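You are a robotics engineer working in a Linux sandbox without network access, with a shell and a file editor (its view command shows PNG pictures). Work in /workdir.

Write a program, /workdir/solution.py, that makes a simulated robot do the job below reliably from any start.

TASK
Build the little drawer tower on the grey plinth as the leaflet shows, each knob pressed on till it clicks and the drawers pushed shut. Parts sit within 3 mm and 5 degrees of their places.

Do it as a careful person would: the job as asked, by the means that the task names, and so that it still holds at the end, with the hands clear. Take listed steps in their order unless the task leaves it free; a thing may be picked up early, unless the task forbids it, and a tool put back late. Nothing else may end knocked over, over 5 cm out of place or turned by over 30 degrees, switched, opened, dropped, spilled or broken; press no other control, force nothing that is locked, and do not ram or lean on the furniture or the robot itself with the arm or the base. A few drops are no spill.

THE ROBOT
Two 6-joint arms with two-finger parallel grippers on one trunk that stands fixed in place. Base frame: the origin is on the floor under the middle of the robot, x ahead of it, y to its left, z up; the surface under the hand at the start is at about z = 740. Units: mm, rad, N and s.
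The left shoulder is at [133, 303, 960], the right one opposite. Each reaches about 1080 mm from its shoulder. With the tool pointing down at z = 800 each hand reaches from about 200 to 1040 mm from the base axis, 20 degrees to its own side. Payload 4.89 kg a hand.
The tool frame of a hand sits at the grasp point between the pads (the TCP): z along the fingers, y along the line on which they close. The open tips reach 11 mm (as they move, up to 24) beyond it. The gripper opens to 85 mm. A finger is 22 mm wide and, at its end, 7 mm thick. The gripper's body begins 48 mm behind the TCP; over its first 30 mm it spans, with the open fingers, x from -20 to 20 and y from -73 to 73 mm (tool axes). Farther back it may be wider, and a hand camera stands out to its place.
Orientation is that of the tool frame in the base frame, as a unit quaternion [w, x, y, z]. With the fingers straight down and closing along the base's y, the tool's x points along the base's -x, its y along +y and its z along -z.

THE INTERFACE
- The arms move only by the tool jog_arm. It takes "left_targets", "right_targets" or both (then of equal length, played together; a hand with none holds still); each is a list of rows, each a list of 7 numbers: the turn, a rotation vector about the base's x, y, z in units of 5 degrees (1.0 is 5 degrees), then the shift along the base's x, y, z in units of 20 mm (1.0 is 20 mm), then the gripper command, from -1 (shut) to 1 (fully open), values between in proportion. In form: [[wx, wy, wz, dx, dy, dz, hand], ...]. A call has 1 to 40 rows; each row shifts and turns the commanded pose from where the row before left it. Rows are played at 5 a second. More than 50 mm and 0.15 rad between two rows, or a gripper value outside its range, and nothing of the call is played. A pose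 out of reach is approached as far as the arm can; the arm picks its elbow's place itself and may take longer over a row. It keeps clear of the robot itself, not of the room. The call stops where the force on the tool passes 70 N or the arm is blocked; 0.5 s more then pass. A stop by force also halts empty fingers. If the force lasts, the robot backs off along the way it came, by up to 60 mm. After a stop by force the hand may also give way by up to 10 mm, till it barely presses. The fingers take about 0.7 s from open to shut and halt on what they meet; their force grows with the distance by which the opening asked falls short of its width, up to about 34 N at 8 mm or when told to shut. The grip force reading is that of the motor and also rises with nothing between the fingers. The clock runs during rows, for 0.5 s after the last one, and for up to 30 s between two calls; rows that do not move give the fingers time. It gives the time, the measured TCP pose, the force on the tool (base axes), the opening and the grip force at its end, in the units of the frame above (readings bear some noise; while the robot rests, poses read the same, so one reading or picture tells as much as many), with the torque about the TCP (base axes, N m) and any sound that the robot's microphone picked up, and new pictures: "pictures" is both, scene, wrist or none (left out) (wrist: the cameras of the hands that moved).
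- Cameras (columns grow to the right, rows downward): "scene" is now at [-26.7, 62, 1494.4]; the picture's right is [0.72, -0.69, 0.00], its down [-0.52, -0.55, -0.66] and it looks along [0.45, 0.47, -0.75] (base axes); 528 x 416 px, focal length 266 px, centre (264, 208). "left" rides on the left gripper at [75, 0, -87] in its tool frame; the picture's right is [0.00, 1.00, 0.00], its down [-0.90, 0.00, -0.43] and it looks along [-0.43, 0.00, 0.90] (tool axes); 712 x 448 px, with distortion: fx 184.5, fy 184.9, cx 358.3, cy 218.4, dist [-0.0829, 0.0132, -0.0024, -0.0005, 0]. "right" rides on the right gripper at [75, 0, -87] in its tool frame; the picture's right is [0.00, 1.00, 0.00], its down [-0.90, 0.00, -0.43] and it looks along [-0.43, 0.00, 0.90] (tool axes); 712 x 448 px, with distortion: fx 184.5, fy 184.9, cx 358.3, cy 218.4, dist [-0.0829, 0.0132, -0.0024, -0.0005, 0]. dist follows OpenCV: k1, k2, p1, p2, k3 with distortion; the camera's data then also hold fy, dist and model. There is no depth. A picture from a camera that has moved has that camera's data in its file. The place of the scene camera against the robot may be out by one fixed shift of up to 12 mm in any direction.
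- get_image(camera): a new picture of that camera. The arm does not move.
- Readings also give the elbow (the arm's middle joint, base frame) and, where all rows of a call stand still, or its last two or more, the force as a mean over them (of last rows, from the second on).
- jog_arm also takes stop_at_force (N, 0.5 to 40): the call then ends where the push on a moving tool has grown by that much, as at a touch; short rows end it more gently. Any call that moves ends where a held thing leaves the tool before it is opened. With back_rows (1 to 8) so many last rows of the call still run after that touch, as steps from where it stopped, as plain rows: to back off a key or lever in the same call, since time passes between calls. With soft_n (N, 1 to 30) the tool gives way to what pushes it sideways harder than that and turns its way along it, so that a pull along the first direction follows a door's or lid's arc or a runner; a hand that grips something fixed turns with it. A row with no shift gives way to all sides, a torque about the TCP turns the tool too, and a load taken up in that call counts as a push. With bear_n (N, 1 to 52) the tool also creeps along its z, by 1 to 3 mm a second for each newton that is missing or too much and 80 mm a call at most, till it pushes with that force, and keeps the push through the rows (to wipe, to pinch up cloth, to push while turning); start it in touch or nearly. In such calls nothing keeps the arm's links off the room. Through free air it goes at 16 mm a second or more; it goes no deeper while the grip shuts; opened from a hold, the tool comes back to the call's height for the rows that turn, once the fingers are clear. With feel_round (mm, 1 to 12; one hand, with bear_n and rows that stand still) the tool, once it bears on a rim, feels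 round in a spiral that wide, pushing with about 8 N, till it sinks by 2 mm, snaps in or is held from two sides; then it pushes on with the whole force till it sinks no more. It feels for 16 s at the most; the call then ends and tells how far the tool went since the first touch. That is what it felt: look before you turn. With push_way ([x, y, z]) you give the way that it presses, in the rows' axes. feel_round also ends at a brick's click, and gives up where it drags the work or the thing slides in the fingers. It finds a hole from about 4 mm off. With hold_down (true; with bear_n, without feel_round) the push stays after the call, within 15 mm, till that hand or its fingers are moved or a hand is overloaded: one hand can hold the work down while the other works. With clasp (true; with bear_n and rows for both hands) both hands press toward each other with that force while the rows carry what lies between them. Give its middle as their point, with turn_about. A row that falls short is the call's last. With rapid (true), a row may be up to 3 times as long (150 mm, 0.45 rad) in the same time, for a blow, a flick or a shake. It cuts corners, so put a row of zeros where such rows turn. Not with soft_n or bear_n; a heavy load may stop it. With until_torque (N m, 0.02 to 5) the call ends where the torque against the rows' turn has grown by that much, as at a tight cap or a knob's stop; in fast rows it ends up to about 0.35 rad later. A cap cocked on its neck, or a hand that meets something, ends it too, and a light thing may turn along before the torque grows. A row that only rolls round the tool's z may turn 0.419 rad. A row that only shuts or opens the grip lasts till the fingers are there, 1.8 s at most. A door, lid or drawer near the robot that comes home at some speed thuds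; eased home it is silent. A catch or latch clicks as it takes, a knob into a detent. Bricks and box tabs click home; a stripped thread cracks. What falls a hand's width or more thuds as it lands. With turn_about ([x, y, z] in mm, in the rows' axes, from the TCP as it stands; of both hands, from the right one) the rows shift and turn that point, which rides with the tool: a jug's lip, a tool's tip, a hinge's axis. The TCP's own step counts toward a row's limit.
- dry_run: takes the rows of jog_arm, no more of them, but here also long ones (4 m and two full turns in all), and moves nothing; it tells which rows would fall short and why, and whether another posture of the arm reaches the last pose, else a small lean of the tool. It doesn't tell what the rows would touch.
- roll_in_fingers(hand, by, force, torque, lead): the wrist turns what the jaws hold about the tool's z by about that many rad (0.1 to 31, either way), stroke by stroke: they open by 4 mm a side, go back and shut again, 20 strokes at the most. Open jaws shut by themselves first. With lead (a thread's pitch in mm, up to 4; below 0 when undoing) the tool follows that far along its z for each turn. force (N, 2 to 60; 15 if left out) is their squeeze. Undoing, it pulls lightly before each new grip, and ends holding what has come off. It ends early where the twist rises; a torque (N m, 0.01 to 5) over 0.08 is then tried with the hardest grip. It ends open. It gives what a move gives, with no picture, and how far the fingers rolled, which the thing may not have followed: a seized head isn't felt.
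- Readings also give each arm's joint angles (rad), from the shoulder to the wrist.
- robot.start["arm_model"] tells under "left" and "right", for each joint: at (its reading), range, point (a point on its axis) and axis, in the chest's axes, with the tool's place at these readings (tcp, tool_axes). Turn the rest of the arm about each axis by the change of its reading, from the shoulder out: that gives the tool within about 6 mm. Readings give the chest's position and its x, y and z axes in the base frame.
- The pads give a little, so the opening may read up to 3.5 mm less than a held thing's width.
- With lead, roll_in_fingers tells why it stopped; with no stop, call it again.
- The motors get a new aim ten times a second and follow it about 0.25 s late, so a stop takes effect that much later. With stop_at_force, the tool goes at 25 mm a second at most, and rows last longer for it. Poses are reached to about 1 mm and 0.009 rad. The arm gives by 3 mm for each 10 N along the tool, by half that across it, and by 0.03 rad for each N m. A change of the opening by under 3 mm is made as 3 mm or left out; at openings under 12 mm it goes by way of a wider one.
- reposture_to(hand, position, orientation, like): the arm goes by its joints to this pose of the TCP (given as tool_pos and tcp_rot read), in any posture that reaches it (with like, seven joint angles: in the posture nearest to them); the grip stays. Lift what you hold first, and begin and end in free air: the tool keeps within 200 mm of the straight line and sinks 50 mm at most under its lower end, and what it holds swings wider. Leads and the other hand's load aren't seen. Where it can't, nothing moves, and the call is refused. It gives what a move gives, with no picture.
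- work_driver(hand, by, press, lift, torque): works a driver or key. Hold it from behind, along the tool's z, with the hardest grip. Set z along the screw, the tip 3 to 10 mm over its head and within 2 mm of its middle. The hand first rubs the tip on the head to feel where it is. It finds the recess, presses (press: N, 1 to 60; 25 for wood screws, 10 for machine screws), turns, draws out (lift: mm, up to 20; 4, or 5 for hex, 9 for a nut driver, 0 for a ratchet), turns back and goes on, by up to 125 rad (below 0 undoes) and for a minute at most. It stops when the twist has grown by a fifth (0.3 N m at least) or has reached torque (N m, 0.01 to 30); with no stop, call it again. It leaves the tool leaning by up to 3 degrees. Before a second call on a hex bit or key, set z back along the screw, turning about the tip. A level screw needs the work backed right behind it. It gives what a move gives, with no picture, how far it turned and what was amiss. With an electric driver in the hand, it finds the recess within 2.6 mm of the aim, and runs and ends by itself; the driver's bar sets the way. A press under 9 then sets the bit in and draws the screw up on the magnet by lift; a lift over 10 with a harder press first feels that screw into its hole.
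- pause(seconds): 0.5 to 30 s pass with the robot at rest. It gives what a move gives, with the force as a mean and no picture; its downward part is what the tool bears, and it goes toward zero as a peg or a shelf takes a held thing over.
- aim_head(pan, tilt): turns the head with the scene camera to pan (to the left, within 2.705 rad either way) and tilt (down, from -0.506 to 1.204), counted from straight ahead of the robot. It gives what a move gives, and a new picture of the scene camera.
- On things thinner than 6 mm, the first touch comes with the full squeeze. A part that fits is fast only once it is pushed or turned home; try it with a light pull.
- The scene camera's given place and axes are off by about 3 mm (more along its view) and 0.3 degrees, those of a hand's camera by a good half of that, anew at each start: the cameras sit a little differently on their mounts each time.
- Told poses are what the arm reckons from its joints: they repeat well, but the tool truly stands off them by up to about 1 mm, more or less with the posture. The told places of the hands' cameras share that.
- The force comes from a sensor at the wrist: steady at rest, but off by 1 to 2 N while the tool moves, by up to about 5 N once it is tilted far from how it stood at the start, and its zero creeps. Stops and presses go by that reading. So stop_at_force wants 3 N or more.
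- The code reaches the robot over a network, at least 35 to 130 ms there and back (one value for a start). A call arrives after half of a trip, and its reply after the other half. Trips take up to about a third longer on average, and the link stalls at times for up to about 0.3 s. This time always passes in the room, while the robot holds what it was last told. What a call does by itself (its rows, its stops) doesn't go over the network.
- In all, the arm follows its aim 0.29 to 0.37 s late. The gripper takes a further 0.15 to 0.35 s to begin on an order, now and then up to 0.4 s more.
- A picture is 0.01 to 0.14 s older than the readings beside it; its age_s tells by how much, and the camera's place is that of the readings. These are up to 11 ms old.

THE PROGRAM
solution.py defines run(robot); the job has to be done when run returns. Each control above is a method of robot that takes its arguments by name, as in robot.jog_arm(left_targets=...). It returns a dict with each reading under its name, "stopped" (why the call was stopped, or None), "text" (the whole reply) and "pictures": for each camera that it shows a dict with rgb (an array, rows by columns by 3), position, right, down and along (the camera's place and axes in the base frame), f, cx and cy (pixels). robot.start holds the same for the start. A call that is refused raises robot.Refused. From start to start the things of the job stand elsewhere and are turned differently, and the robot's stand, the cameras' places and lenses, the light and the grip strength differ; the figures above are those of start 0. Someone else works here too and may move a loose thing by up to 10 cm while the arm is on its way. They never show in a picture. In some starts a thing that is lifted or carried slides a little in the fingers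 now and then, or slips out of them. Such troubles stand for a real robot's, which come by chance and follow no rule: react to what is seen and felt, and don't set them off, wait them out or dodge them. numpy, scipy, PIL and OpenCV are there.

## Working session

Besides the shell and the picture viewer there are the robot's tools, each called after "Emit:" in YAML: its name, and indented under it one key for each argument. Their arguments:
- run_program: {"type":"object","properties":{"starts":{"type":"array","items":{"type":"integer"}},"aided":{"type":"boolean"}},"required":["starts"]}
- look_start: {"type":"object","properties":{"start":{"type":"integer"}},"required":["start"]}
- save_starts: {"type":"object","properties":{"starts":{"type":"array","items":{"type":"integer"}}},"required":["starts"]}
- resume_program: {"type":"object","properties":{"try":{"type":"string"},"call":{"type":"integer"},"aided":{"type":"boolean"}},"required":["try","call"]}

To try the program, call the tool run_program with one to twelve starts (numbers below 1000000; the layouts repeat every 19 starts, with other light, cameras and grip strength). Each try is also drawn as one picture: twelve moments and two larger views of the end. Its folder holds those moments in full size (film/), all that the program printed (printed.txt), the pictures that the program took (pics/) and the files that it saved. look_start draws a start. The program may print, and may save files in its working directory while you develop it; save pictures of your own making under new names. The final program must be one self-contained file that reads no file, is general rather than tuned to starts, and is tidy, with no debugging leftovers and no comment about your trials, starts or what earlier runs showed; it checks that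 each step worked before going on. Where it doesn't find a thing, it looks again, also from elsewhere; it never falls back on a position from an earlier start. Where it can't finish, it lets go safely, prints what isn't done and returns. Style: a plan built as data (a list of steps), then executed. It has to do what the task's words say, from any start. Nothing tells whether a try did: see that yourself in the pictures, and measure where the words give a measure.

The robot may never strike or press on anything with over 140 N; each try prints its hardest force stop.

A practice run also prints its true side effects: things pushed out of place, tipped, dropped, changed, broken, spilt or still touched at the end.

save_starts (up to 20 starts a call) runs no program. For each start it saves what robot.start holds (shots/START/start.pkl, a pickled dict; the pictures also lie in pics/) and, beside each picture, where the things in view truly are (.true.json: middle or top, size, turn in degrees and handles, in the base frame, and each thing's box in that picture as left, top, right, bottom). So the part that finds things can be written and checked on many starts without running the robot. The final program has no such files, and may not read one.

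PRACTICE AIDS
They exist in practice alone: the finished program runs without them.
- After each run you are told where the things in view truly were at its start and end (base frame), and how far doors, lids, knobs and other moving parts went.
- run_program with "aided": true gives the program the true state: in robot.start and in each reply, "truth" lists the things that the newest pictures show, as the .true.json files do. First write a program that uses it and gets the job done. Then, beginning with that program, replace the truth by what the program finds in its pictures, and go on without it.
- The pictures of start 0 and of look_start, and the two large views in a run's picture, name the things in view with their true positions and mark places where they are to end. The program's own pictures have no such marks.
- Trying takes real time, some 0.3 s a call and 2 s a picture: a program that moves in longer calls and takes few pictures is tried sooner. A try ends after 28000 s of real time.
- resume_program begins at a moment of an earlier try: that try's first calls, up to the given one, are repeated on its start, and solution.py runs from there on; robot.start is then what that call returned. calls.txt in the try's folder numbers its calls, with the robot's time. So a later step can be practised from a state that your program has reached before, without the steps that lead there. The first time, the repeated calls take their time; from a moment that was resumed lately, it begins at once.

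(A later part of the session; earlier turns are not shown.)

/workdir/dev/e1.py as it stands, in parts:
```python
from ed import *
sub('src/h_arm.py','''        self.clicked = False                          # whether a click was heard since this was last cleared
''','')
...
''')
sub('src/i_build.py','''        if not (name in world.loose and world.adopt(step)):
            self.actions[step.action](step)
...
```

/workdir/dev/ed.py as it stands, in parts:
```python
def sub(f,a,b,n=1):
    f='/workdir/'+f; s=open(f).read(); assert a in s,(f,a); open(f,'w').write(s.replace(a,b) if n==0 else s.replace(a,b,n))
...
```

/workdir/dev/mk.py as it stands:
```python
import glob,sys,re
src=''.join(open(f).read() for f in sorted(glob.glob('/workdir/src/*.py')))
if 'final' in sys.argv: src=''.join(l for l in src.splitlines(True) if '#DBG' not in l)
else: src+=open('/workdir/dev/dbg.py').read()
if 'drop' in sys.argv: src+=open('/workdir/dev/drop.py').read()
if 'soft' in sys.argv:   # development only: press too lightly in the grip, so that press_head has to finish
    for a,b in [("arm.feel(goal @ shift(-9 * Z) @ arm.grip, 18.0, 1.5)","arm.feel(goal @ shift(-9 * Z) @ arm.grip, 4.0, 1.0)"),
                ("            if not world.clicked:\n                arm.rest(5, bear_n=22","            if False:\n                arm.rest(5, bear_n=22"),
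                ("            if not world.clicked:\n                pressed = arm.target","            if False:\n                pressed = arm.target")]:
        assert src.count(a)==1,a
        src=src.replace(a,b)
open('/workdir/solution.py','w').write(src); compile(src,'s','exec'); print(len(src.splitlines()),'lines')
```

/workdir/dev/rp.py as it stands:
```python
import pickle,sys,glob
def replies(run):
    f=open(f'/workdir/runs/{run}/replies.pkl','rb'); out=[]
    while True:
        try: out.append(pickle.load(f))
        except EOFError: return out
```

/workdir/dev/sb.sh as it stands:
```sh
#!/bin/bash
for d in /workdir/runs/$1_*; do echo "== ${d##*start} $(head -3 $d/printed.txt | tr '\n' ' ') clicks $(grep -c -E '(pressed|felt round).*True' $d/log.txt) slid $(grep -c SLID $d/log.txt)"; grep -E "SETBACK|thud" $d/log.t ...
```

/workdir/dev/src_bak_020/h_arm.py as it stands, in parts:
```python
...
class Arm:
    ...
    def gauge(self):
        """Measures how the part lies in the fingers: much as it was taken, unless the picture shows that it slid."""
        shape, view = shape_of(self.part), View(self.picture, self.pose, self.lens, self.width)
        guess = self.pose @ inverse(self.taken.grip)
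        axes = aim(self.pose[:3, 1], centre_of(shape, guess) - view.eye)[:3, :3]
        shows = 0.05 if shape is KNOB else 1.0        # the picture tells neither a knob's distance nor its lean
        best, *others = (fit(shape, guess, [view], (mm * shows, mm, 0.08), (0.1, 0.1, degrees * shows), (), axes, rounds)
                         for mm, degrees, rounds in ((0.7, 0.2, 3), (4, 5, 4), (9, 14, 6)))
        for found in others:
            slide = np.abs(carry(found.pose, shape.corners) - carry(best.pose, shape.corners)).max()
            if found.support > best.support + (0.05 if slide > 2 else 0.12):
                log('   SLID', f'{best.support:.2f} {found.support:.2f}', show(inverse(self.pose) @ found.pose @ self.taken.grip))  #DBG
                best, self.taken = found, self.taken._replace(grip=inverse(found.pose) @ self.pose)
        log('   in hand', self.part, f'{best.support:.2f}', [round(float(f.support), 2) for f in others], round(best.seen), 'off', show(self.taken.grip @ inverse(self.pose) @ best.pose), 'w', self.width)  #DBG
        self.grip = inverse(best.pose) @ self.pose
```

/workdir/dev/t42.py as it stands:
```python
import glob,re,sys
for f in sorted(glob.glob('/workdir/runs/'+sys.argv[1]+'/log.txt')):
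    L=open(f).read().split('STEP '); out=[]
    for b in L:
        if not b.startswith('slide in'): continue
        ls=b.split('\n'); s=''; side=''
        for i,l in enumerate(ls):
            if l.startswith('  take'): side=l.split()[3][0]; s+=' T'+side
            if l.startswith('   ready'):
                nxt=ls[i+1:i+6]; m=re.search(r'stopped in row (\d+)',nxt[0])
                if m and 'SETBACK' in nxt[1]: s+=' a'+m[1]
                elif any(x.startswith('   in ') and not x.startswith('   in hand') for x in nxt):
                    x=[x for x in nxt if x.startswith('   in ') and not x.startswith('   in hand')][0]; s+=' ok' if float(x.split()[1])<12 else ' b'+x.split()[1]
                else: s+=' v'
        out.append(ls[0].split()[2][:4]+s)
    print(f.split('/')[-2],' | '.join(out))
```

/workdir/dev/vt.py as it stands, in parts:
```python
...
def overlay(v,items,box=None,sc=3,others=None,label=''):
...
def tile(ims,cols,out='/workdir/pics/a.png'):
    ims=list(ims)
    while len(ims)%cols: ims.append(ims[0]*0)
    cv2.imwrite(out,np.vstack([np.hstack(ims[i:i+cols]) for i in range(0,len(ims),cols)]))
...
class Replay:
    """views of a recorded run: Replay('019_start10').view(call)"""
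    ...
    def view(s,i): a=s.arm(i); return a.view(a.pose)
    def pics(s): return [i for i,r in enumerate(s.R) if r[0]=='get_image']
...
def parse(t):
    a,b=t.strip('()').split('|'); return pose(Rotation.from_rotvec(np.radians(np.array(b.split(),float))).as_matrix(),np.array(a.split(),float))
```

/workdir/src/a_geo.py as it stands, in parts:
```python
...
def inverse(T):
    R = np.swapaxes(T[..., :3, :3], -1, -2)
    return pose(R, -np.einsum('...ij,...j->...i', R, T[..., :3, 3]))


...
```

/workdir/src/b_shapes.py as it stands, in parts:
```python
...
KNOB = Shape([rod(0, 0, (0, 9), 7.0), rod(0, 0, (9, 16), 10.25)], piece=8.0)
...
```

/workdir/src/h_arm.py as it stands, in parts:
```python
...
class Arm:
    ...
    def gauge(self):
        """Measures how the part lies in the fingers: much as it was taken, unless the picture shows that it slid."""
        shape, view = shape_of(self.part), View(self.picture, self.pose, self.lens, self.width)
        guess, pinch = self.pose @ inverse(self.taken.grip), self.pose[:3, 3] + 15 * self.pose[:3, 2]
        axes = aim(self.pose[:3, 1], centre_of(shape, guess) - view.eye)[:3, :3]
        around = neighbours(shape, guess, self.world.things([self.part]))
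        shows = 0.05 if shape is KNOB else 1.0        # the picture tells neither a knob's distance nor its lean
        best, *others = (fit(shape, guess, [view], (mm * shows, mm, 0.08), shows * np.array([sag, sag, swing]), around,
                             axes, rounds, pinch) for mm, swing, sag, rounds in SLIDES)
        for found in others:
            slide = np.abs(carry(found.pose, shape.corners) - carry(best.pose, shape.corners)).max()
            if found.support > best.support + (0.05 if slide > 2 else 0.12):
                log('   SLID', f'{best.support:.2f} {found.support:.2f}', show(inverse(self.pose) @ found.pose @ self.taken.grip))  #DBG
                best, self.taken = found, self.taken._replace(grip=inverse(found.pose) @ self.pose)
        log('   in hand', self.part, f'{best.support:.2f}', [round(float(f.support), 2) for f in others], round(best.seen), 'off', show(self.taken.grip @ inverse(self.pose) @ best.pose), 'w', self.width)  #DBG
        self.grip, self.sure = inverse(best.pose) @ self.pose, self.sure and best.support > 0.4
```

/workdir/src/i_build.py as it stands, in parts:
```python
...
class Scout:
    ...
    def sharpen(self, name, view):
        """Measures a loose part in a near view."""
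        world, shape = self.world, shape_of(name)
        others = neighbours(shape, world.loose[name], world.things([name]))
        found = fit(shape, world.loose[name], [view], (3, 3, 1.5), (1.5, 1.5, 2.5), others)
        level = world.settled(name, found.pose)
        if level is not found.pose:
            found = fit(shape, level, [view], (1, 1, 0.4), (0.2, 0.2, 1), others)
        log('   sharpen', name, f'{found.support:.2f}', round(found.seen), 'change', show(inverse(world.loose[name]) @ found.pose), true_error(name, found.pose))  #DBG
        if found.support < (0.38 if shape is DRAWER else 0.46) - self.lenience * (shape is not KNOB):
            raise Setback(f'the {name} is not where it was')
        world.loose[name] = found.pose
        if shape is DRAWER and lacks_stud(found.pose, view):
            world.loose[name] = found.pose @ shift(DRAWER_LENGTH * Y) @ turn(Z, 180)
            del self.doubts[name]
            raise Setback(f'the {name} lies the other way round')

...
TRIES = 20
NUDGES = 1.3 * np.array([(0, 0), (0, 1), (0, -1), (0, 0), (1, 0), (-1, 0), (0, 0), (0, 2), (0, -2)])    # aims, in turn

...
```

View /workdir/runs/032_start16/film.png

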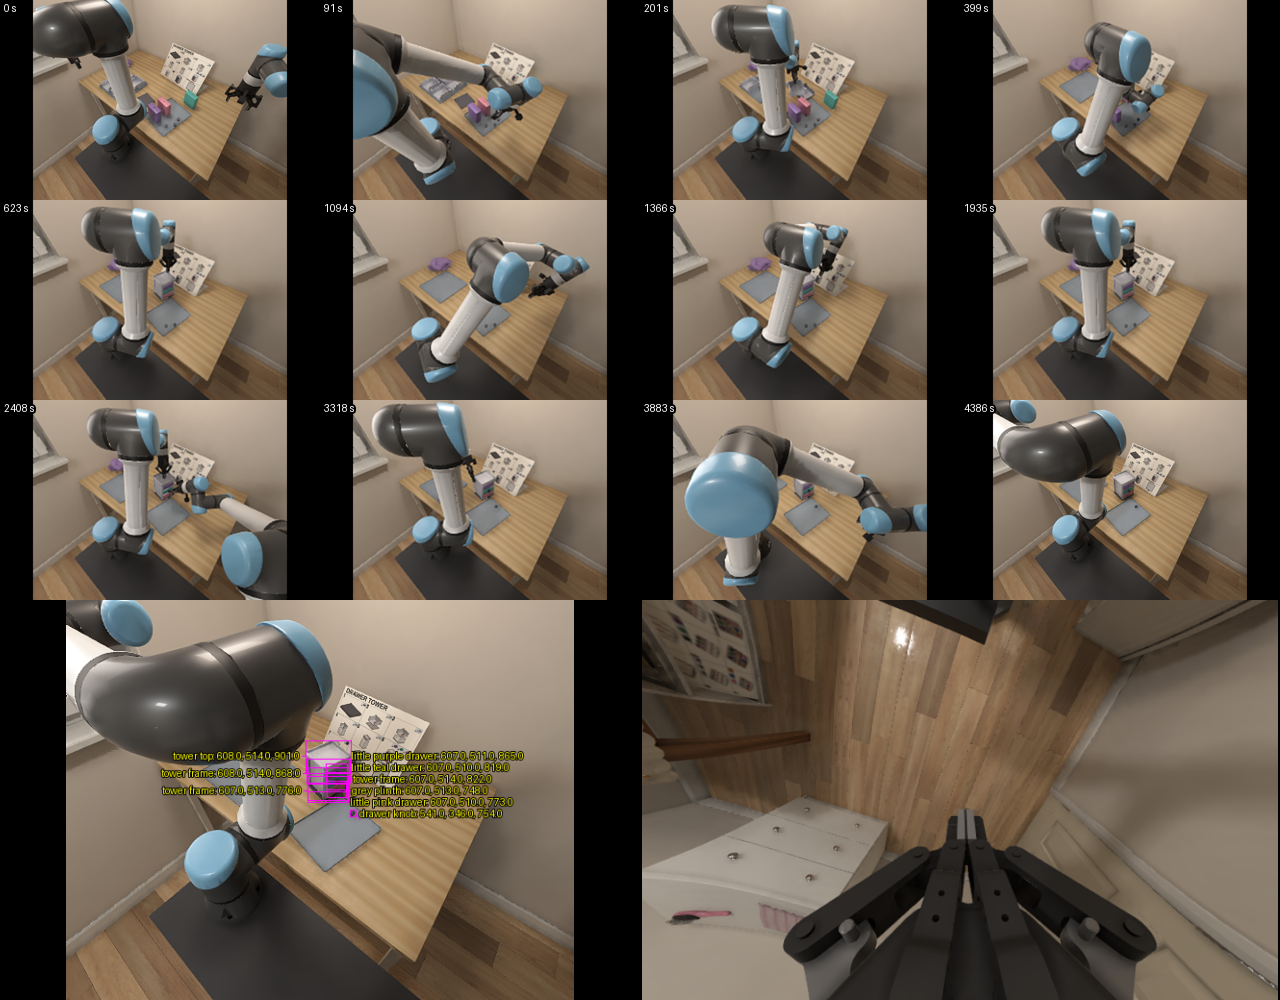

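```bash
cd /workdir && cat > dev/t50.py <<'EOF'
exec(open('/workdir/dev/vt.py').read())
rp=Replay('032_start16')
ps=[i for i in rp.pics() if 842<=i<=849 or 897<=i<=899]
print(ps)
T=parse('(533.3 343.7 753.8|-14.8 90.3 13.9)')
ims=[overlay(rp.view(i),[(KNOB,T)],sc=3,label=i) for i in ps]
tile(ims,2)
EOF
OMP_NUM_THREADS=1 python dev/t50.py; grep -E "sharpen knob|in hand knob|SETBACK|take knob" runs/032_start16/log.txt | sed -n '/take knob 3 left/,$p' | cut -c1-120 | head -30
```

```text
[843, 847, 897, 899]
  take knob 3 left 5.05 grip (-20.3 0.0 18.8|0.0 105.0 0.0) # 841
   sharpen knob 3 0.52 7 change (-0.4 0.2 -1.3|0.1 -1.2 0.4) [true off [-1.4 -0.   0.3] yaw 78.4]
   in hand knob 3 0.37 [0.35, 0.35, 0.36] 10 off (-0.2 0.0 0.6|0.0 -0.0 0.0) w 20.8
SETBACK 849 the fingers did not get hold of the knob 3
SETBACK 873 the knob 3 is not to be seen
  take knob 3 left 5.32 grip (-20.3 0.0 18.8|0.0 105.0 0.0) # 897
   sharpen knob 3 0.43 6 change (-0.0 -0.4 0.1|0.4 -0.2 0.0) [true off [-0.7 -0.3 -0.4] yaw 80.3]
SETBACK 899 the knob 3 is not where it was
SETBACK 923 the knob 3 is not to be seen
SETBACK 948 the knob 3 is not to be seen
SETBACK 974 the knob 3 is not to be seen
SETBACK 998 the knob 3 is not to be seen
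SETBACK 1022 the knob 3 is not to be seen
SETBACK 1046 the knob 3 is not to be seen
SETBACK 1070 the knob 3 is not to be seen
SETBACK 1094 the knob 3 is not to be seen
SETBACK 1118 the knob 3 is not to be seen
SETBACK 1142 the knob 3 is not to be seen
SETBACK 1166 the knob 3 is not to be seen
SETBACK 1190 the knob 3 is not to be seen
SETBACK 1214 the knob 3 is not to be seen
SETBACK 1240 the knob 3 is not to be seen
SETBACK 1264 the knob 3 is not to be seen
```

View /workdir/pics/a.png

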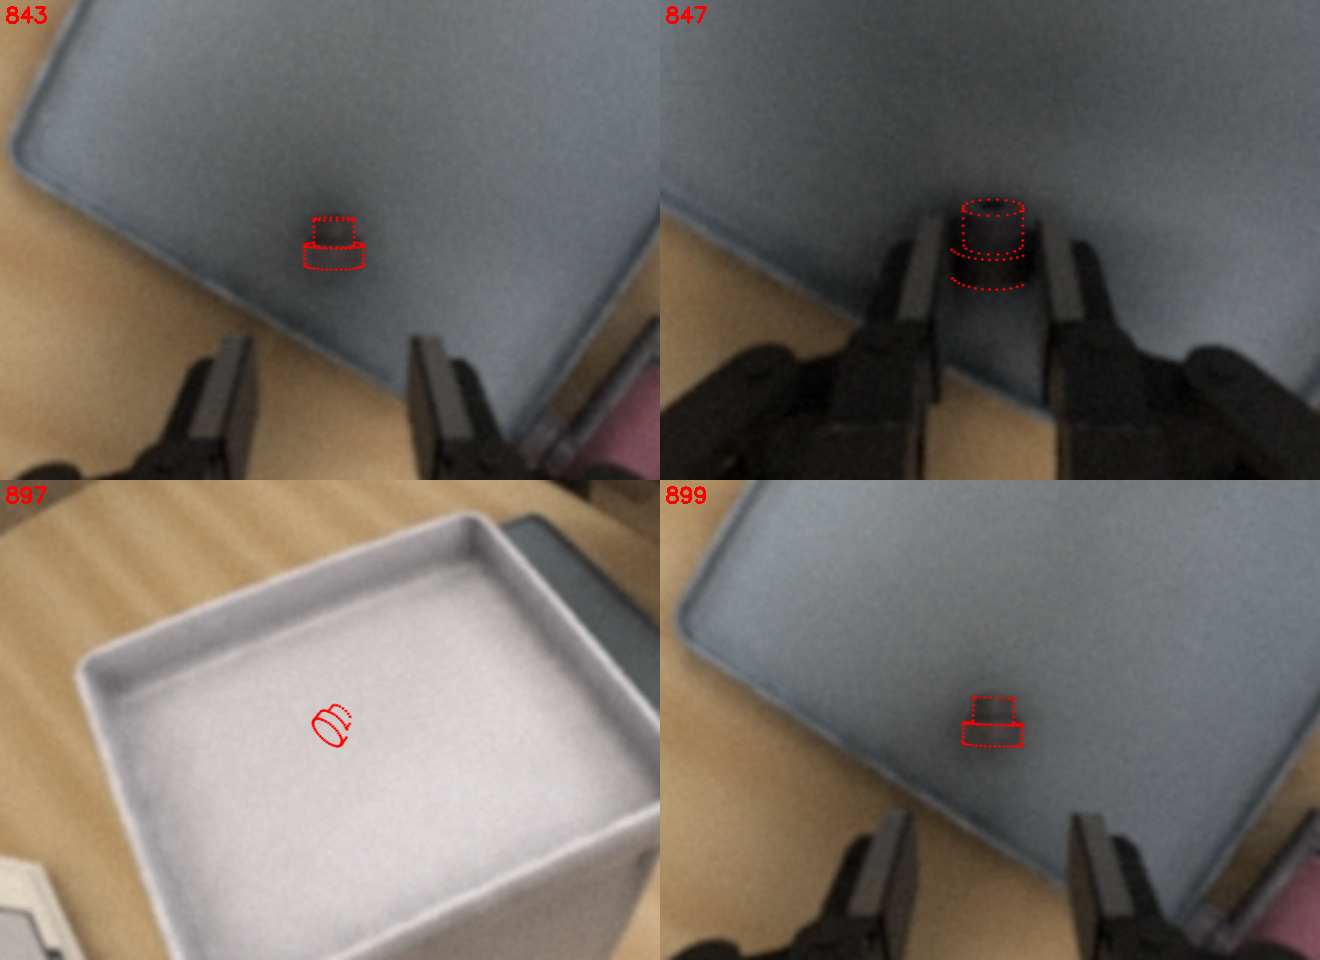

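```bash
cd /workdir && cat > dev/t51.py <<'EOF'
import numpy as np, itertools
g=np.random.default_rng(0); N=200000
bz=g.standard_t(5,N)*0.62; bx=0.2+g.standard_t(5,N)*0.75
from scipy.stats import norm
def p(n):  # chance to go in
    z=bz+n[1]; x=bx+n[0]
    return 0.93*(norm.cdf((1.2-z)/0.5)-norm.cdf((-1.2-z)/0.5))*(norm.cdf((2.2-x)/0.7)-norm.cdf((-2.2-x)/0.7))
def run(seq):
    w=np.ones(N); out=[]
    for k in range(18): w=w*(1-P[seq[k%len(seq)]]); out.append(w.mean())
    return np.round(np.array(out)[[0,1,2,3,4,6,8,12,17]],4)
class C(dict):
    def __missing__(s,k): s[k]=p(k); return s[k]
P=C()
old=[tuple(1.3*np.array(v)) for v in [(0, 0), (0, 1), (0, -1), (0, 0), (1, 0), (-1, 0), (0, 0), (0, 2), (0, -2)]]
print(run(old))
c=list(itertools.product((-2,-1,0,1,2),(-2.5,-2,-1.5,-1,-.5,0,.5,1,1.5,2,2.5))); w=np.ones(N); seq=[]
for k in range(12):
    b=max(c,key=lambda n:(w*P[n]).sum()); seq.append(b); w=w*(1-P[b])
print(seq); print(run(seq))
for s in ([(0,0),(0,1),(0,-1),(-1.5,0),(0,2),(0,-2),(1.5,0)],[(0,0),(0,1),(0,-1),(-1,0.5),(1,-0.5),(0,2),(0,-2),(-2,-0.5),(2,0.5)]): print(run(s))
EOF
OMP_NUM_THREADS=1 python dev/t51.py
```

```text
[0.2851 0.1829 0.0907 0.0515 0.0417 0.0272 0.0154 0.0113 0.0075]
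[(0, 0), (0, 0), (-1, -0.5), (0, 1.5), (0, -1.5), (-1, 1), (2, 0), (0, -2.5), (-2, 0), (0, 2.5), (2, 0), (-2, -1)]
[0.2851 0.1393 0.0929 0.0567 0.037  0.022  0.0138 0.0074 0.006 ]
[0.2851 0.1673 0.0779 0.0515 0.0401 0.0196 0.0154 0.0097 0.0076]
[0.2851 0.1673 0.0779 0.0522 0.0397 0.0225 0.0132 0.0102 0.0066]
```

```bash
cd /workdir/dev && cat ed.py && python - <<'EOF'
from ed import *
sub('src/i_build.py',"NUDGES = 1.3 * np.array([(0, 0), (0, 1), (0, -1), (0, 0), (1, 0), (-1, 0), (0, 0), (0, 2), (0, -2)])    # aims, in turn",
"NUDGES = 0.55 * np.array([(0, 0), (0, 2), (0, -2), (-2, 1), (2, -1), (0, 4), (0, -4), (-4, -1), (4, 1)])   # aims, in turn")
sub('src/i_build.py',"- self.lenience * (shape is not KNOB):","- self.lenience:")
sub('src/h_arm.py',"self.grip, self.sure = inverse(best.pose) @ self.pose, self.sure and best.support > 0.4",
"self.grip = inverse(best.pose) @ self.pose\n        self.sure &= best.support > (0.33 if shape is KNOB else 0.4)")
EOF
cd /workdir; awk 'length>120 && !/#DBG/ {print FILENAME": "$0}' src/*.py; grep -h "in hand knob" runs/029_*/log.txt runs/03[02]_*/log.txt | awk '{print $5}' | sort | uniq -c | head -20
```

```text
def sub(f,a,b,n=1):
    f='/workdir/'+f; s=open(f).read(); assert a in s,(f,a); open(f,'w').write(s.replace(a,b) if n==0 else s.replace(a,b,n))
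def between_(f,a,b,new):
    f='/workdir/'+f; s=open(f).read(); i=s.index(a); j=s.index(b,i) if b else len(s); open(f,'w').write(s[:i]+new+s[j:])
src/i_build.py: NUDGES = 0.55 * np.array([(0, 0), (0, 2), (0, -2), (-2, 1), (2, -1), (0, 4), (0, -4), (-4, -1), (4, 1)])   # aims, in turn
      1 0.37
      1 0.48
      3 0.50
      3 0.51
      2 0.52
      3 0.53
      2 0.54
      2 0.55
      2 0.57
      3 0.58
      7 0.59
      2 0.60
      2 0.61
      1 0.62
      4 0.63
      4 0.64
      3 0.65
      4 0.66
      4 0.67
      3 0.68
```

```bash
cd /workdir/dev && python - <<'EOF'
from ed import *
sub('src/i_build.py',"NUDGES = 0.55 * np.array([(0, 0), (0, 2), (0, -2), (-2, 1), (2, -1), (0, 4), (0, -4), (-4, -1), (4, 1)])   # aims, in turn",
"NUDGES = 0.55 * np.array([(0, 0), (0, 2), (0, -2), (-2, 1), (2, -1),     # changes of aim, one after each miss\n                          (0, 4), (0, -4), (-4, -1), (4, 1)])")
EOF
cd /workdir; cp -r src dev/src_bak_033; python dev/mk.py
```

```text
2170 lines
```

Emit:
run_program:
  starts: [216,217,218,219,220,221,222,223]

```text
start 216: the program ran to its end; ended at 643 s after 307 calls; force stops 0; side effects: none; picture: runs/033_start216/film.png
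truly, at the start (base frame, mm): grey plinth middle [830.0, 126.0, 748.0], turned 129.0 degrees; tower frame middle [861.0, 344.0, 770.0], turned -137.0 degrees; little pink drawer middle [662.0, 0.0, 803.0], turned -135.0 degrees; tower frame middle [971.0, 448.0, 770.0], turned -137.0 degrees; little teal drawer middle [711.0, -85.0, 803.0], turned -117.0 degrees; tower frame middle [965.0, 234.0, 770.0], turned -137.0 degrees; little purple drawer middle [602.0, 60.0, 803.0], turned -135.0 degrees; tower top middle [1076.0, 338.0, 757.0], turned -137.0 degrees; drawer knob middle [539.0, -24.0, 752.0], turned 45.0 degrees; drawer knob middle [559.0, -60.0, 752.0], turned 104.0 degrees; drawer knob middle [469.0, -111.0, 748.0], turned 122.0 degrees; drawer tray middle [634.0, -28.0, 745.0], turned -135.0 degrees; leaflet middle [903.0, -185.0, 873.0], turned -138.0 degrees
truly, at the end (base frame, mm): grey plinth middle [836.0, 89.0, 748.0], turned 153.0 degrees; tower frame middle [836.0, 89.0, 776.0], turned -27.0 degrees; little pink drawer middle [834.0, 86.0, 773.0], turned -27.0 degrees; tower frame middle [836.0, 90.0, 868.0], turned -27.0 degrees; little teal drawer middle [835.0, 86.0, 819.0], turned -27.0 degrees; tower frame middle [836.0, 89.0, 822.0], turned -27.0 degrees; little purple drawer middle [834.0, 87.0, 865.0], turned -28.0 degrees; tower top middle [836.0, 89.0, 901.0], turned 153.0 degrees

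start 217: the program ran to its end; ended at 656 s after 298 calls; force stops 0; side effects: none; picture: runs/033_start217/film.png
truly, at the start (base frame, mm): grey plinth middle [814.0, -10.0, 748.0], turned 110.0 degrees; tower frame middle [888.0, 205.0, 770.0], turned -132.0 degrees; little pink drawer middle [654.0, -110.0, 803.0], turned -135.0 degrees; tower frame middle [990.0, 318.0, 770.0], turned -132.0 degrees; little teal drawer middle [714.0, -170.0, 803.0], turned -135.0 degrees; tower frame middle [1001.0, 104.0, 770.0], turned -132.0 degrees; little purple drawer middle [594.0, -50.0, 803.0], turned -135.0 degrees; tower top middle [1103.0, 217.0, 757.0], turned -132.0 degrees; drawer knob middle [530.0, -134.0, 752.0], turned 45.0 degrees; drawer knob middle [521.0, -214.0, 748.0], turned 24.0 degrees; drawer knob middle [573.0, -193.0, 752.0], turned 154.0 degrees; drawer tray middle [626.0, -138.0, 745.0], turned -135.0 degrees; frame tray middle [995.0, 211.0, 745.0], turned -132.0 degrees
truly, at the end (base frame, mm): grey plinth middle [820.0, 28.0, 748.0], turned 63.0 degrees; tower frame middle [821.0, 28.0, 776.0], turned -117.0 degrees; little pink drawer middle [818.0, 30.0, 773.0], turned -117.0 degrees; tower frame middle [821.0, 28.0, 868.0], turned -117.0 degrees; little teal drawer middle [818.0, 30.0, 819.0], turned -117.0 degrees; tower frame middle [821.0, 28.0, 822.0], turned -117.0 degrees; little purple drawer middle [818.0, 29.0, 865.0], turned -117.0 degrees; tower top middle [821.0, 28.0, 901.0], turned -117.0 degrees; drawer knob middle [762.0, 59.0, 819.0], turned -117.0 degrees; drawer knob middle [762.0, 59.0, 773.0], turned 63.0 degrees; drawer knob middle [762.0, 58.0, 865.0], turned 63.0 degrees

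start 218: the program ran to its end; ended at 626 s after 285 calls; force stops 0; side effects: none; picture: runs/033_start218/film.png
truly, at the start (base frame, mm): grey plinth middle [587.0, 512.0, 748.0], turned 138.0 degrees; tower frame middle [422.0, 728.0, 770.0], turned -92.0 degrees; little pink drawer middle [490.0, 335.0, 803.0], turned -90.0 degrees; tower frame middle [428.0, 880.0, 770.0], turned -92.0 degrees; little teal drawer middle [659.0, 228.0, 799.0], turned -99.0 degrees; tower frame middle [574.0, 722.0, 770.0], turned -92.0 degrees; little purple drawer middle [405.0, 335.0, 803.0], turned -90.0 degrees; tower top middle [580.0, 873.0, 757.0], turned -92.0 degrees; drawer knob middle [420.0, 230.0, 752.0], turned 90.0 degrees; drawer knob middle [543.0, 152.0, 748.0], turned -16.0 degrees; drawer knob middle [525.0, 209.0, 752.0], turned -54.0 degrees; drawer tray middle [490.0, 295.0, 745.0], turned -90.0 degrees; frame tray middle [501.0, 801.0, 745.0], turned -92.0 degrees
truly, at the end (base frame, mm): grey plinth middle [547.0, 512.0, 748.0], turned 163.0 degrees; tower frame middle [547.0, 511.0, 822.0], turned 163.0 degrees; little pink drawer middle [547.0, 515.0, 773.0], turned 163.0 degrees; tower frame middle [547.0, 511.0, 868.0], turned 163.0 degrees; little teal drawer middle [549.0, 515.0, 819.0], turned 164.0 degrees; tower frame middle [547.0, 512.0, 776.0], turned 163.0 degrees; little purple drawer middle [548.0, 514.0, 865.0], turned 163.0 degrees; tower top middle [547.0, 511.0, 901.0], turned 163.0 degrees; drawer knob middle [566.0, 575.0, 819.0], turned -16.0 degrees; drawer knob middle [566.0, 576.0, 773.0], turned -17.0 degrees; drawer knob middle [566.0, 575.0, 865.0], turned 163.0 degrees

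start 219: the program ran to its end; ended at 786 s after 349 calls; force stops 0; side effects: none; picture: runs/033_start219/film.png
truly, at the start (base frame, mm): grey plinth middle [799.0, 64.0, 748.0], turned -126.0 degrees; tower frame middle [851.0, 265.0, 770.0], turned -135.0 degrees; little pink drawer middle [666.0, -72.0, 803.0], turned -144.0 degrees; tower frame middle [958.0, 373.0, 770.0], turned -135.0 degrees; little teal drawer middle [715.0, -141.0, 803.0], turned -144.0 degrees; tower frame middle [958.0, 158.0, 770.0], turned -135.0 degrees; little purple drawer middle [616.0, -3.0, 803.0], turned -144.0 degrees; tower top middle [1066.0, 265.0, 757.0], turned -135.0 degrees; drawer knob middle [539.0, -76.0, 752.0], turned 36.0 degrees; drawer knob middle [513.0, -213.0, 748.0], turned 33.0 degrees; drawer knob middle [610.0, -144.0, 752.0], turned 118.0 degrees; drawer tray middle [633.0, -95.0, 745.0], turned -144.0 degrees
truly, at the end (base frame, mm): grey plinth middle [806.0, 61.0, 748.0], turned -124.0 degrees; tower frame middle [807.0, 61.0, 822.0], turned -124.0 degrees; little pink drawer middle [803.0, 63.0, 773.0], turned -125.0 degrees; tower frame middle [807.0, 60.0, 868.0], turned -124.0 degrees; little teal drawer middle [804.0, 63.0, 819.0], turned -124.0 degrees; tower frame middle [806.0, 61.0, 776.0], turned -124.0 degrees; little purple drawer middle [803.0, 61.0, 865.0], turned -124.0 degrees; tower top middle [806.0, 60.0, 901.0], turned -124.0 degrees; drawer knob middle [752.0, 99.0, 819.0], turned -124.0 degrees; drawer knob middle [751.0, 99.0, 773.0], turned 55.0 degrees; drawer knob middle [751.0, 97.0, 865.0], turned -124.0 degrees

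start 220: the program ran to its end; ended at 847 s after 356 calls; force stops 0; side effects: none; picture: runs/033_start220/film.png
truly, at the start (base frame, mm): grey plinth middle [839.0, -9.0, 748.0], turned 140.0 degrees; tower frame middle [886.0, 230.0, 770.0], turned -135.0 degrees; little pink drawer middle [662.0, -103.0, 803.0], turned -146.0 degrees; tower frame middle [994.0, 337.0, 770.0], turned -135.0 degrees; little teal drawer middle [692.0, -192.0, 803.0], turned 40.0 degrees; tower frame middle [994.0, 122.0, 770.0], turned -135.0 degrees; little purple drawer middle [615.0, -33.0, 803.0], turned -146.0 degrees; tower top middle [1101.0, 230.0, 757.0], turned -135.0 degrees; drawer knob middle [536.0, -104.0, 752.0], turned 34.0 degrees; drawer knob middle [603.0, -168.0, 752.0], turned 72.0 degrees; drawer knob middle [614.0, -220.0, 752.0], turned 34.0 degrees; drawer tray middle [629.0, -125.0, 745.0], turned -146.0 degrees
truly, at the end (base frame, mm): grey plinth middle [845.0, -14.0, 748.0], turned -148.0 degrees; tower frame middle [845.0, -14.0, 776.0], turned -148.0 degrees; little pink drawer middle [844.0, -11.0, 773.0], turned -148.0 degrees; tower frame middle [846.0, -15.0, 868.0], turned -148.0 degrees; little teal drawer middle [844.0, -12.0, 819.0], turned -148.0 degrees; tower frame middle [846.0, -15.0, 822.0], turned -148.0 degrees; little purple drawer middle [844.0, -12.0, 865.0], turned -148.0 degrees; tower top middle [845.0, -14.0, 901.0], turned -148.0 degrees; drawer knob middle [810.0, 42.0, 773.0], turned -148.0 degrees; drawer knob middle [810.0, 42.0, 819.0], turned -148.0 degrees; drawer knob middle [810.0, 42.0, 865.0], turned -148.0 degrees

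start 221: the program ran to its end; ended at 719 s after 314 calls; force stops 0; side effects: none; picture: runs/033_start221/film.png
truly, at the start (base frame, mm): grey plinth middle [868.0, 97.0, 748.0], turned -28.0 degrees; tower frame middle [877.0, 364.0, 770.0], turned -137.0 degrees; little pink drawer middle [676.0, 17.0, 803.0], turned -136.0 degrees; tower frame middle [989.0, 467.0, 770.0], turned -137.0 degrees; little teal drawer middle [735.0, -44.0, 803.0], turned -136.0 degrees; tower frame middle [979.0, 252.0, 770.0], turned -137.0 degrees; little purple drawer middle [618.0, 79.0, 803.0], turned -136.0 degrees; tower top middle [1091.0, 355.0, 757.0], turned -137.0 degrees; drawer knob middle [552.0, -4.0, 752.0], turned 44.0 degrees; drawer knob middle [620.0, -33.0, 752.0], turned 89.0 degrees; drawer knob middle [612.0, -117.0, 753.0], turned 153.0 degrees; drawer tray middle [647.0, -10.0, 745.0], turned -136.0 degrees
truly, at the end (base frame, mm): grey plinth middle [907.0, 134.0, 748.0], turned -25.0 degrees; tower frame middle [908.0, 135.0, 822.0], turned -25.0 degrees; little pink drawer middle [905.0, 131.0, 773.0], turned -25.0 degrees; tower frame middle [908.0, 135.0, 868.0], turned -25.0 degrees; little teal drawer middle [906.0, 131.0, 819.0], turned -25.0 degrees; tower frame middle [907.0, 134.0, 776.0], turned -25.0 degrees; little purple drawer middle [906.0, 131.0, 865.0], turned -24.0 degrees; tower top middle [907.0, 134.0, 901.0], turned 155.0 degrees; drawer knob middle [879.0, 74.0, 773.0], turned 155.0 degrees; drawer knob middle [880.0, 74.0, 865.0], turned -24.0 degrees

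start 222: the program ran to its end; ended at 741 s after 320 calls; force stops 0; side effects: none; picture: runs/033_start222/film.png
truly, at the start (base frame, mm): grey plinth middle [814.0, 69.0, 748.0], turned 62.0 degrees; tower frame middle [890.0, 267.0, 770.0], turned -134.0 degrees; little pink drawer middle [654.0, -15.0, 803.0], turned -132.0 degrees; tower frame middle [997.0, 375.0, 770.0], turned -134.0 degrees; little teal drawer middle [803.0, -139.0, 799.0], turned 35.0 degrees; tower frame middle [999.0, 160.0, 770.0], turned -134.0 degrees; little purple drawer middle [590.0, 42.0, 803.0], turned -132.0 degrees; tower top middle [1105.0, 269.0, 757.0], turned -134.0 degrees; drawer knob middle [531.0, -46.0, 752.0], turned 48.0 degrees; drawer knob middle [517.0, -156.0, 748.0], turned 88.0 degrees; drawer knob middle [567.0, -201.0, 748.0], turned -92.0 degrees; drawer tray middle [627.0, -45.0, 745.0], turned -132.0 degrees
truly, at the end (base frame, mm): grey plinth middle [821.0, 65.0, 748.0], turned 37.0 degrees; tower frame middle [821.0, 65.0, 776.0], turned -143.0 degrees; little pink drawer middle [819.0, 68.0, 773.0], turned -143.0 degrees; tower frame middle [821.0, 64.0, 868.0], turned -143.0 degrees; little teal drawer middle [819.0, 68.0, 819.0], turned -143.0 degrees; tower frame middle [821.0, 65.0, 822.0], turned -143.0 degrees; little purple drawer middle [818.0, 67.0, 865.0], turned -144.0 degrees; tower top middle [821.0, 65.0, 901.0], turned -143.0 degrees; drawer knob middle [781.0, 118.0, 865.0], turned -144.0 degrees; drawer knob middle [781.0, 118.0, 773.0], turned 37.0 degrees; drawer knob middle [781.0, 118.0, 819.0], turned -143.0 degrees

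start 223: the program ran to its end; ended at 654 s after 290 calls; force stops 0; side effects: none; picture: runs/033_start223/film.png
truly, at the start (base frame, mm): grey plinth middle [834.0, 111.0, 748.0], turned 148.0 degrees; tower frame middle [890.0, 347.0, 770.0], turned -135.0 degrees; little pink drawer middle [676.0, 22.0, 803.0], turned -138.0 degrees; tower frame middle [998.0, 455.0, 770.0], turned -135.0 degrees; little teal drawer middle [706.0, -61.0, 803.0], turned -89.0 degrees; tower frame middle [998.0, 240.0, 770.0], turned -135.0 degrees; little purple drawer middle [618.0, 85.0, 803.0], turned -138.0 degrees; tower top middle [1105.0, 347.0, 757.0], turned -135.0 degrees; drawer knob middle [551.0, 3.0, 752.0], turned 42.0 degrees; drawer knob middle [577.0, -135.0, 748.0], turned 100.0 degrees; drawer knob middle [586.0, -19.0, 752.0], turned -128.0 degrees; drawer tray middle [646.0, -5.0, 745.0], turned -138.0 degrees
truly, at the end (base frame, mm): grey plinth middle [837.0, 75.0, 748.0], turned 147.0 degrees; tower frame middle [838.0, 75.0, 776.0], turned -33.0 degrees; little pink drawer middle [836.0, 72.0, 773.0], turned -33.0 degrees; tower frame middle [838.0, 76.0, 868.0], turned -33.0 degrees; little teal drawer middle [836.0, 72.0, 819.0], turned -33.0 degrees; tower frame middle [838.0, 76.0, 822.0], turned -33.0 degrees; little purple drawer middle [837.0, 73.0, 865.0], turned -33.0 degrees; tower top middle [838.0, 76.0, 901.0], turned 147.0 degrees; drawer knob middle [802.0, 20.0, 865.0], turned -33.0 degrees
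```

```bash
cd /workdir; dev/sb.sh 033; grep -c poked runs/033_*/log.txt | tr '\n' ' '; python dev/t42.py '033_*'
```

```text
== 216  clicks 3 slid 8
  2 the teal drawer did not go into its place
== 217  clicks 3 slid 1
  1 the teal drawer is not shut
== 218  clicks 3 slid 0
  1 the fingers did not get hold of the frame 3
== 219  clicks 3 slid 6
  1 the pink drawer does not lie right in the fingers
  4 the purple drawer did not go into its place
== 220  clicks 3 slid 8
  1 the fingers did not get hold of the frame 3
  1 there is no way to bring the frame 3 to the tower
  1 the top slipped out of the fingers
  1 the top does not lie right in the fingers
  1 the teal drawer is not shut
== 221  clicks 3 slid 9
  1 the fingers did not get hold of the top
  1 the top slipped out of the fingers
  1 the tower is not where it was
== 222  clicks 3 slid 1
  3 the teal drawer did not go into its place
== 223  clicks 3 slid 3
runs/033_start216/log.txt:0 runs/033_start217/log.txt:0 runs/033_start218/log.txt:0 runs/033_start219/log.txt:0 runs/033_start220/log.txt:0 runs/033_start221/log.txt:0 runs/033_start222/log.txt:0 runs/033_start223/log.txt:0 033_start216 teal Tl Tr a7 a6 ok | pink Tr ok | purp Tr ok
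033_start217 teal Tl Tl ok | pink Tr ok | purp Tr ok
033_start218 teal Tl ok | pink Tl ok | purp Tl ok
033_start219 teal Tr ok | pink Tr Tr ok | purp Tr a5 a5 a4 a6 Tr ok
033_start220 teal Tl ok | pink Tr ok | purp Tr ok
033_start221 teal Tr ok | pink Tr ok | purp Tr ok
033_start222 pink Tr ok | purp Tr ok | teal Tl a4 a5 a5 ok
033_start223 teal Tl Tr ok | pink Tr ok | purp Tr ok
```

```bash
cd /workdir && for s in 220 221; do echo "=== $s"; awk '/STEP stack top/,/STEP slide/' runs/033_start$s/log.txt | cut -c1-200; done; echo; grep -B8 -A12 "did not get hold of the frame 3" runs/033_start220/log.txt | cut -c1-180
```

```text
=== 220
STEP stack top 3 frame 3 # 124
  take top left 1.76 grip (62.5 -42.1 41.5|-110.4 110.4 29.6) # 124
   sharpen top 0.50 76 change (0.5 -0.1 -0.9|0.4 -0.1 -0.0) 
   width 2.8 at (-0.2 -0.3 -0.4|0.0 -0.0 0.1)
   in hand top 0.42 [0.42, 0.45, 0.42] 65 off (0.0 0.1 0.5|0.2 -0.1 0.1) w 2.8
   in hand top 0.48 [0.48, 0.48, 0.48] 65 off (-0.0 0.0 -0.6|0.1 -0.0 0.0) w 2.8
   vantage -0.47 [-55.  55.   0.   0.] # 132
      #133 stopped in row 5 (left hand): the held thing left the tool; the commanded pose is now the measured one | 
SETBACK 133 the top slipped out of the fingers
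   found top 0.55 [1067.  178.  757.] [-0.01 -0.01  1.  ]
  refound top (1066.9 177.5 743.7|-0.4 0.4 46.2) 
  take top left 1.59 grip (-62.5 12.1 41.5|110.4 110.4 -29.6) # 139
   sharpen top 0.54 85 change (0.5 -0.0 -0.3|-0.2 -0.4 -0.3) 
   width 2.8 at (0.2 -0.3 0.1|-0.2 -0.0 -0.1)
   in hand top 0.54 [0.55, 0.54, 0.55] 76 off (-0.0 -0.6 0.0|-0.1 -0.0 0.0) w 2.8
   in hand top 0.49 [0.49, 0.5, 0.48] 76 off (-0.1 -0.7 -0.5|0.0 0.1 0.0) w 2.8
   vantage -0.47 [-110.   55.    0.    0.] # 147
   SLID 0.18 0.32 (2.0 0.0 11.7|0.0 6.8 -0.1)
   in hand top 0.32 [0.32, 0.36, 0.31] 79 off (-0.0 0.0 0.0|-0.0 0.0 -0.0) w 3.1
   tower 0.57 0.52 89 change (-0.9 1.7 0.1|-0.1 -0.0 0.5)  
   SLID 0.28 0.43 (-0.3 0.4 -2.9|1.2 -2.6 -1.0)
   in hand top 0.43 [0.33, 0.43, 0.28] 78 off (0.0 -0.0 -0.0|-0.0 0.0 -0.0) w 3.1
SETBACK 151 the top does not lie right in the fingers
  stopover ('left', np.float64(0.8), '(960.0 190.9 744.0|0.0 0.0 40.0)')
   in hand top 0.42 [0.42, 0.47, 0.42] 79 off (-0.0 -0.1 -0.4|0.1 0.1 0.1) w 3.1
      #155 stopped in row 12 (left hand): force's l | 
  take top left 0.15 grip (0.0 -59.6 39.2|0.0 180.0 0.0) # 157
   sharpen top 0.76 72 change (0.2 1.3 -0.9|0.1 0.1 -0.7) 
   width 2.8 at (0.0 0.0 -0.1|0.1 -0.0 -0.2)
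   in hand top 0.65 [0.66, 0.66, 0.66] 67 off (0.3 -0.1 0.2|0.0 0.0 0.0) w 2.8
   in hand top 0.57 [0.57, 0.58, 0.57] 67 off (0.3 -0.1 -0.6|-0.0 0.1 0.0) w 2.8
   vantage -0.26 [110.   0.   0.   0.] # 165
   in hand top 0.53 [0.52, 0.53, 0.52] 67 off (0.1 -0.1 -1.1|-0.0 -0.0 0.0) w 2.8
   tower 0.60 0.51 53 change (0.5 -0.9 0.2|0.2 -0.1 -0.0)  
   in hand top 0.52 [0.52, 0.54, 0.52] 67 off (0.2 -0.1 -1.2|-0.0 0.0 0.1) w 2.8
   hover (-0.2 0.4 10.6|0.4 0.1 0.0)
      #172 stopped in row 8 (left hand): force's li | 
   seated (0.0 -0.1 -1.9|-0.1 0.1 0.0) [-0.6  0.   0.8]
   tower 0.64 0.64 16 change (-1.5 -0.8 0.2|-0.0 0.1 -0.9)  
   check top 0.72 71 (1.0 0.4 -1.3|0.3 -0.2 0.8)
   colour 0.99
STEP slide in teal drawer 1 top # 175
=== 221
STEP stack top 3 frame 3 # 87
  take top left 1.69 grip (42.1 -59.6 41.5|173.9 0.0 -46.6) # 87
   sharpen top 0.64 68 change (0.6 1.0 0.2|0.8 -0.2 0.0) 
   width 0.0 at (-0.0 0.1 -0.2|0.1 -0.0 -0.2)
SETBACK 94 the fingers did not get hold of the top
   found top 0.73 [1063.  400.  757.] [ 0.01 -0.01  1.  ]
  refound top (1063.5 400.2 743.8|-0.1 -0.7 43.9) 
  take top left 0.73 grip (36.3 -59.6 41.2|178.5 0.0 -23.5) # 100
   sharpen top 0.74 71 change (-0.1 0.5 0.3|0.3 0.5 -0.0) 
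   width 2.7 at (-0.1 0.4 -0.8|0.2 0.3 -0.0)
   in hand top 0.61 [0.61, 0.61, 0.61] 61 off (-0.7 -0.0 -0.3|-0.0 -0.1 0.0) w 2.7
   in hand top 0.53 [0.53, 0.56, 0.53] 61 off (-0.7 -0.0 -1.2|-0.1 -0.2 -0.0) w 2.7
   vantage -0.31 [55.  0. 45.  0.] # 108
      #109 stopped in row 5 (left hand): the held thing left the tool; the commanded pose is now the measured one | 
SETBACK 109 the top slipped out of the fingers
   found top 0.6 [1043.  365.  758.] [ 0.01 -0.01  1.  ]
  refound top (1043.1 364.6 744.5|-0.4 -0.5 31.1) 
  take top left 0.52 grip (6.3 -59.6 41.2|178.5 0.0 -23.5) # 115
   sharpen top 0.78 82 change (0.2 0.7 -0.4|0.4 0.3 0.1) 
   width 2.7 at (0.2 -0.6 -0.3|-0.2 0.0 0.2)
   in hand top 0.60 [0.6, 0.6, 0.6] 70 off (0.2 0.0 0.2|0.0 -0.1 0.1) w 2.7
   SLID 0.27 0.34 (1.1 0.0 1.0|0.0 4.4 0.1)
   SLID 0.34 0.49 (-0.3 -1.0 4.1|-3.3 -4.7 0.6)
   in hand top 0.49 [0.34, 0.49, 0.47] 71 off (0.0 -0.0 0.0|0.0 0.0 0.0) w 3.2
   vantage -0.26 [  55. -110.    0.   20.] # 123
   in hand top 0.47 [0.51, 0.52, 0.51] 71 off (0.3 0.1 -1.3|-0.0 -0.5 0.1) w 3.2
   tower 0.65 0.66 123 change (-0.9 -1.7 2.2|-0.2 0.0 0.1)  
   SLID 0.43 0.52 (0.1 -0.1 1.8|-0.0 1.0 -0.1)
   in hand top 0.52 [0.52, 0.54, 0.52] 71 off (0.0 0.0 0.0|0.0 -0.0 -0.0) w 3.2
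   hover (-0.3 0.3 10.2|0.2 -0.1 -0.3)
   seated (-0.6 0.2 -2.7|0.1 -0.0 0.2) [0.8 1.7 2.3]
   tower 0.42 0.42 57 change (-0.9 3.1 -1.2|0.1 0.0 -1.4)  
   check top 0.52 81 (-0.5 -0.8 1.5|-1.7 0.6 1.2)
   colour 0.99
STEP slide in teal drawer 1 top # 133

   seated (0.3 0.3 -0.5|0.1 -0.1 -0.2) [-1.7  1.2  0.3]
   tower 0.51 0.50 48 change (-0.0 -0.3 -0.6|0.1 -0.0 0.4)  
   check frame 1 0.58 96 (0.4 0.3 0.4|0.2 -0.0 -0.4)
   colour 0.99
STEP stack frame 3 2 frame 1 # 75
  take frame 3 left 0.08 grip (50.2 -5.9 47.9|-119.3 119.3 15.7) # 75
   sharpen frame 3 0.62 92 change (-0.1 -0.1 0.2|0.4 0.0 0.3) 
   width 0.0 at (0.2 0.1 -0.3|0.0 -0.2 -0.4)
SETBACK 82 the fingers did not get hold of the frame 3
   still there? top 0.42 (0.9 -1.1 -1.1|-1.8 -0.5 -0.0)
   found frame 3 0.61 [938. 294. 770.] [ 0. -0.  1.]
   found frame 3 0.68 [939. 293. 764.] [ 0.   -0.01 -1.  ]
   found top 0.46 [1101.  229.  757.] [ 0.   -0.02  1.  ]
  refound frame 3 (938.7 293.3 790.3|66.8 -167.0 0.8) 
  refound top (1101.2 229.0 743.5|-1.0 -0.8 45.0) 
  stopover None
SETBACK 94 there is no way to bring the frame 3 to the tower
   still there? top 0.54 (-0.4 0.7 0.8|0.6 0.4 -0.0)
   found frame 3 0.62 [938. 294. 770.] [ 0. -0.  1.]
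  refound frame 3 (937.9 293.8 743.7|-0.4 0.1 -136.4) 
   find tower 0.57 0.57 (-0.3 0.6 0.2|-0.1 0.1 -0.6) (-0.3 0.7 0.3|0.0 0.1 -0.6)
```

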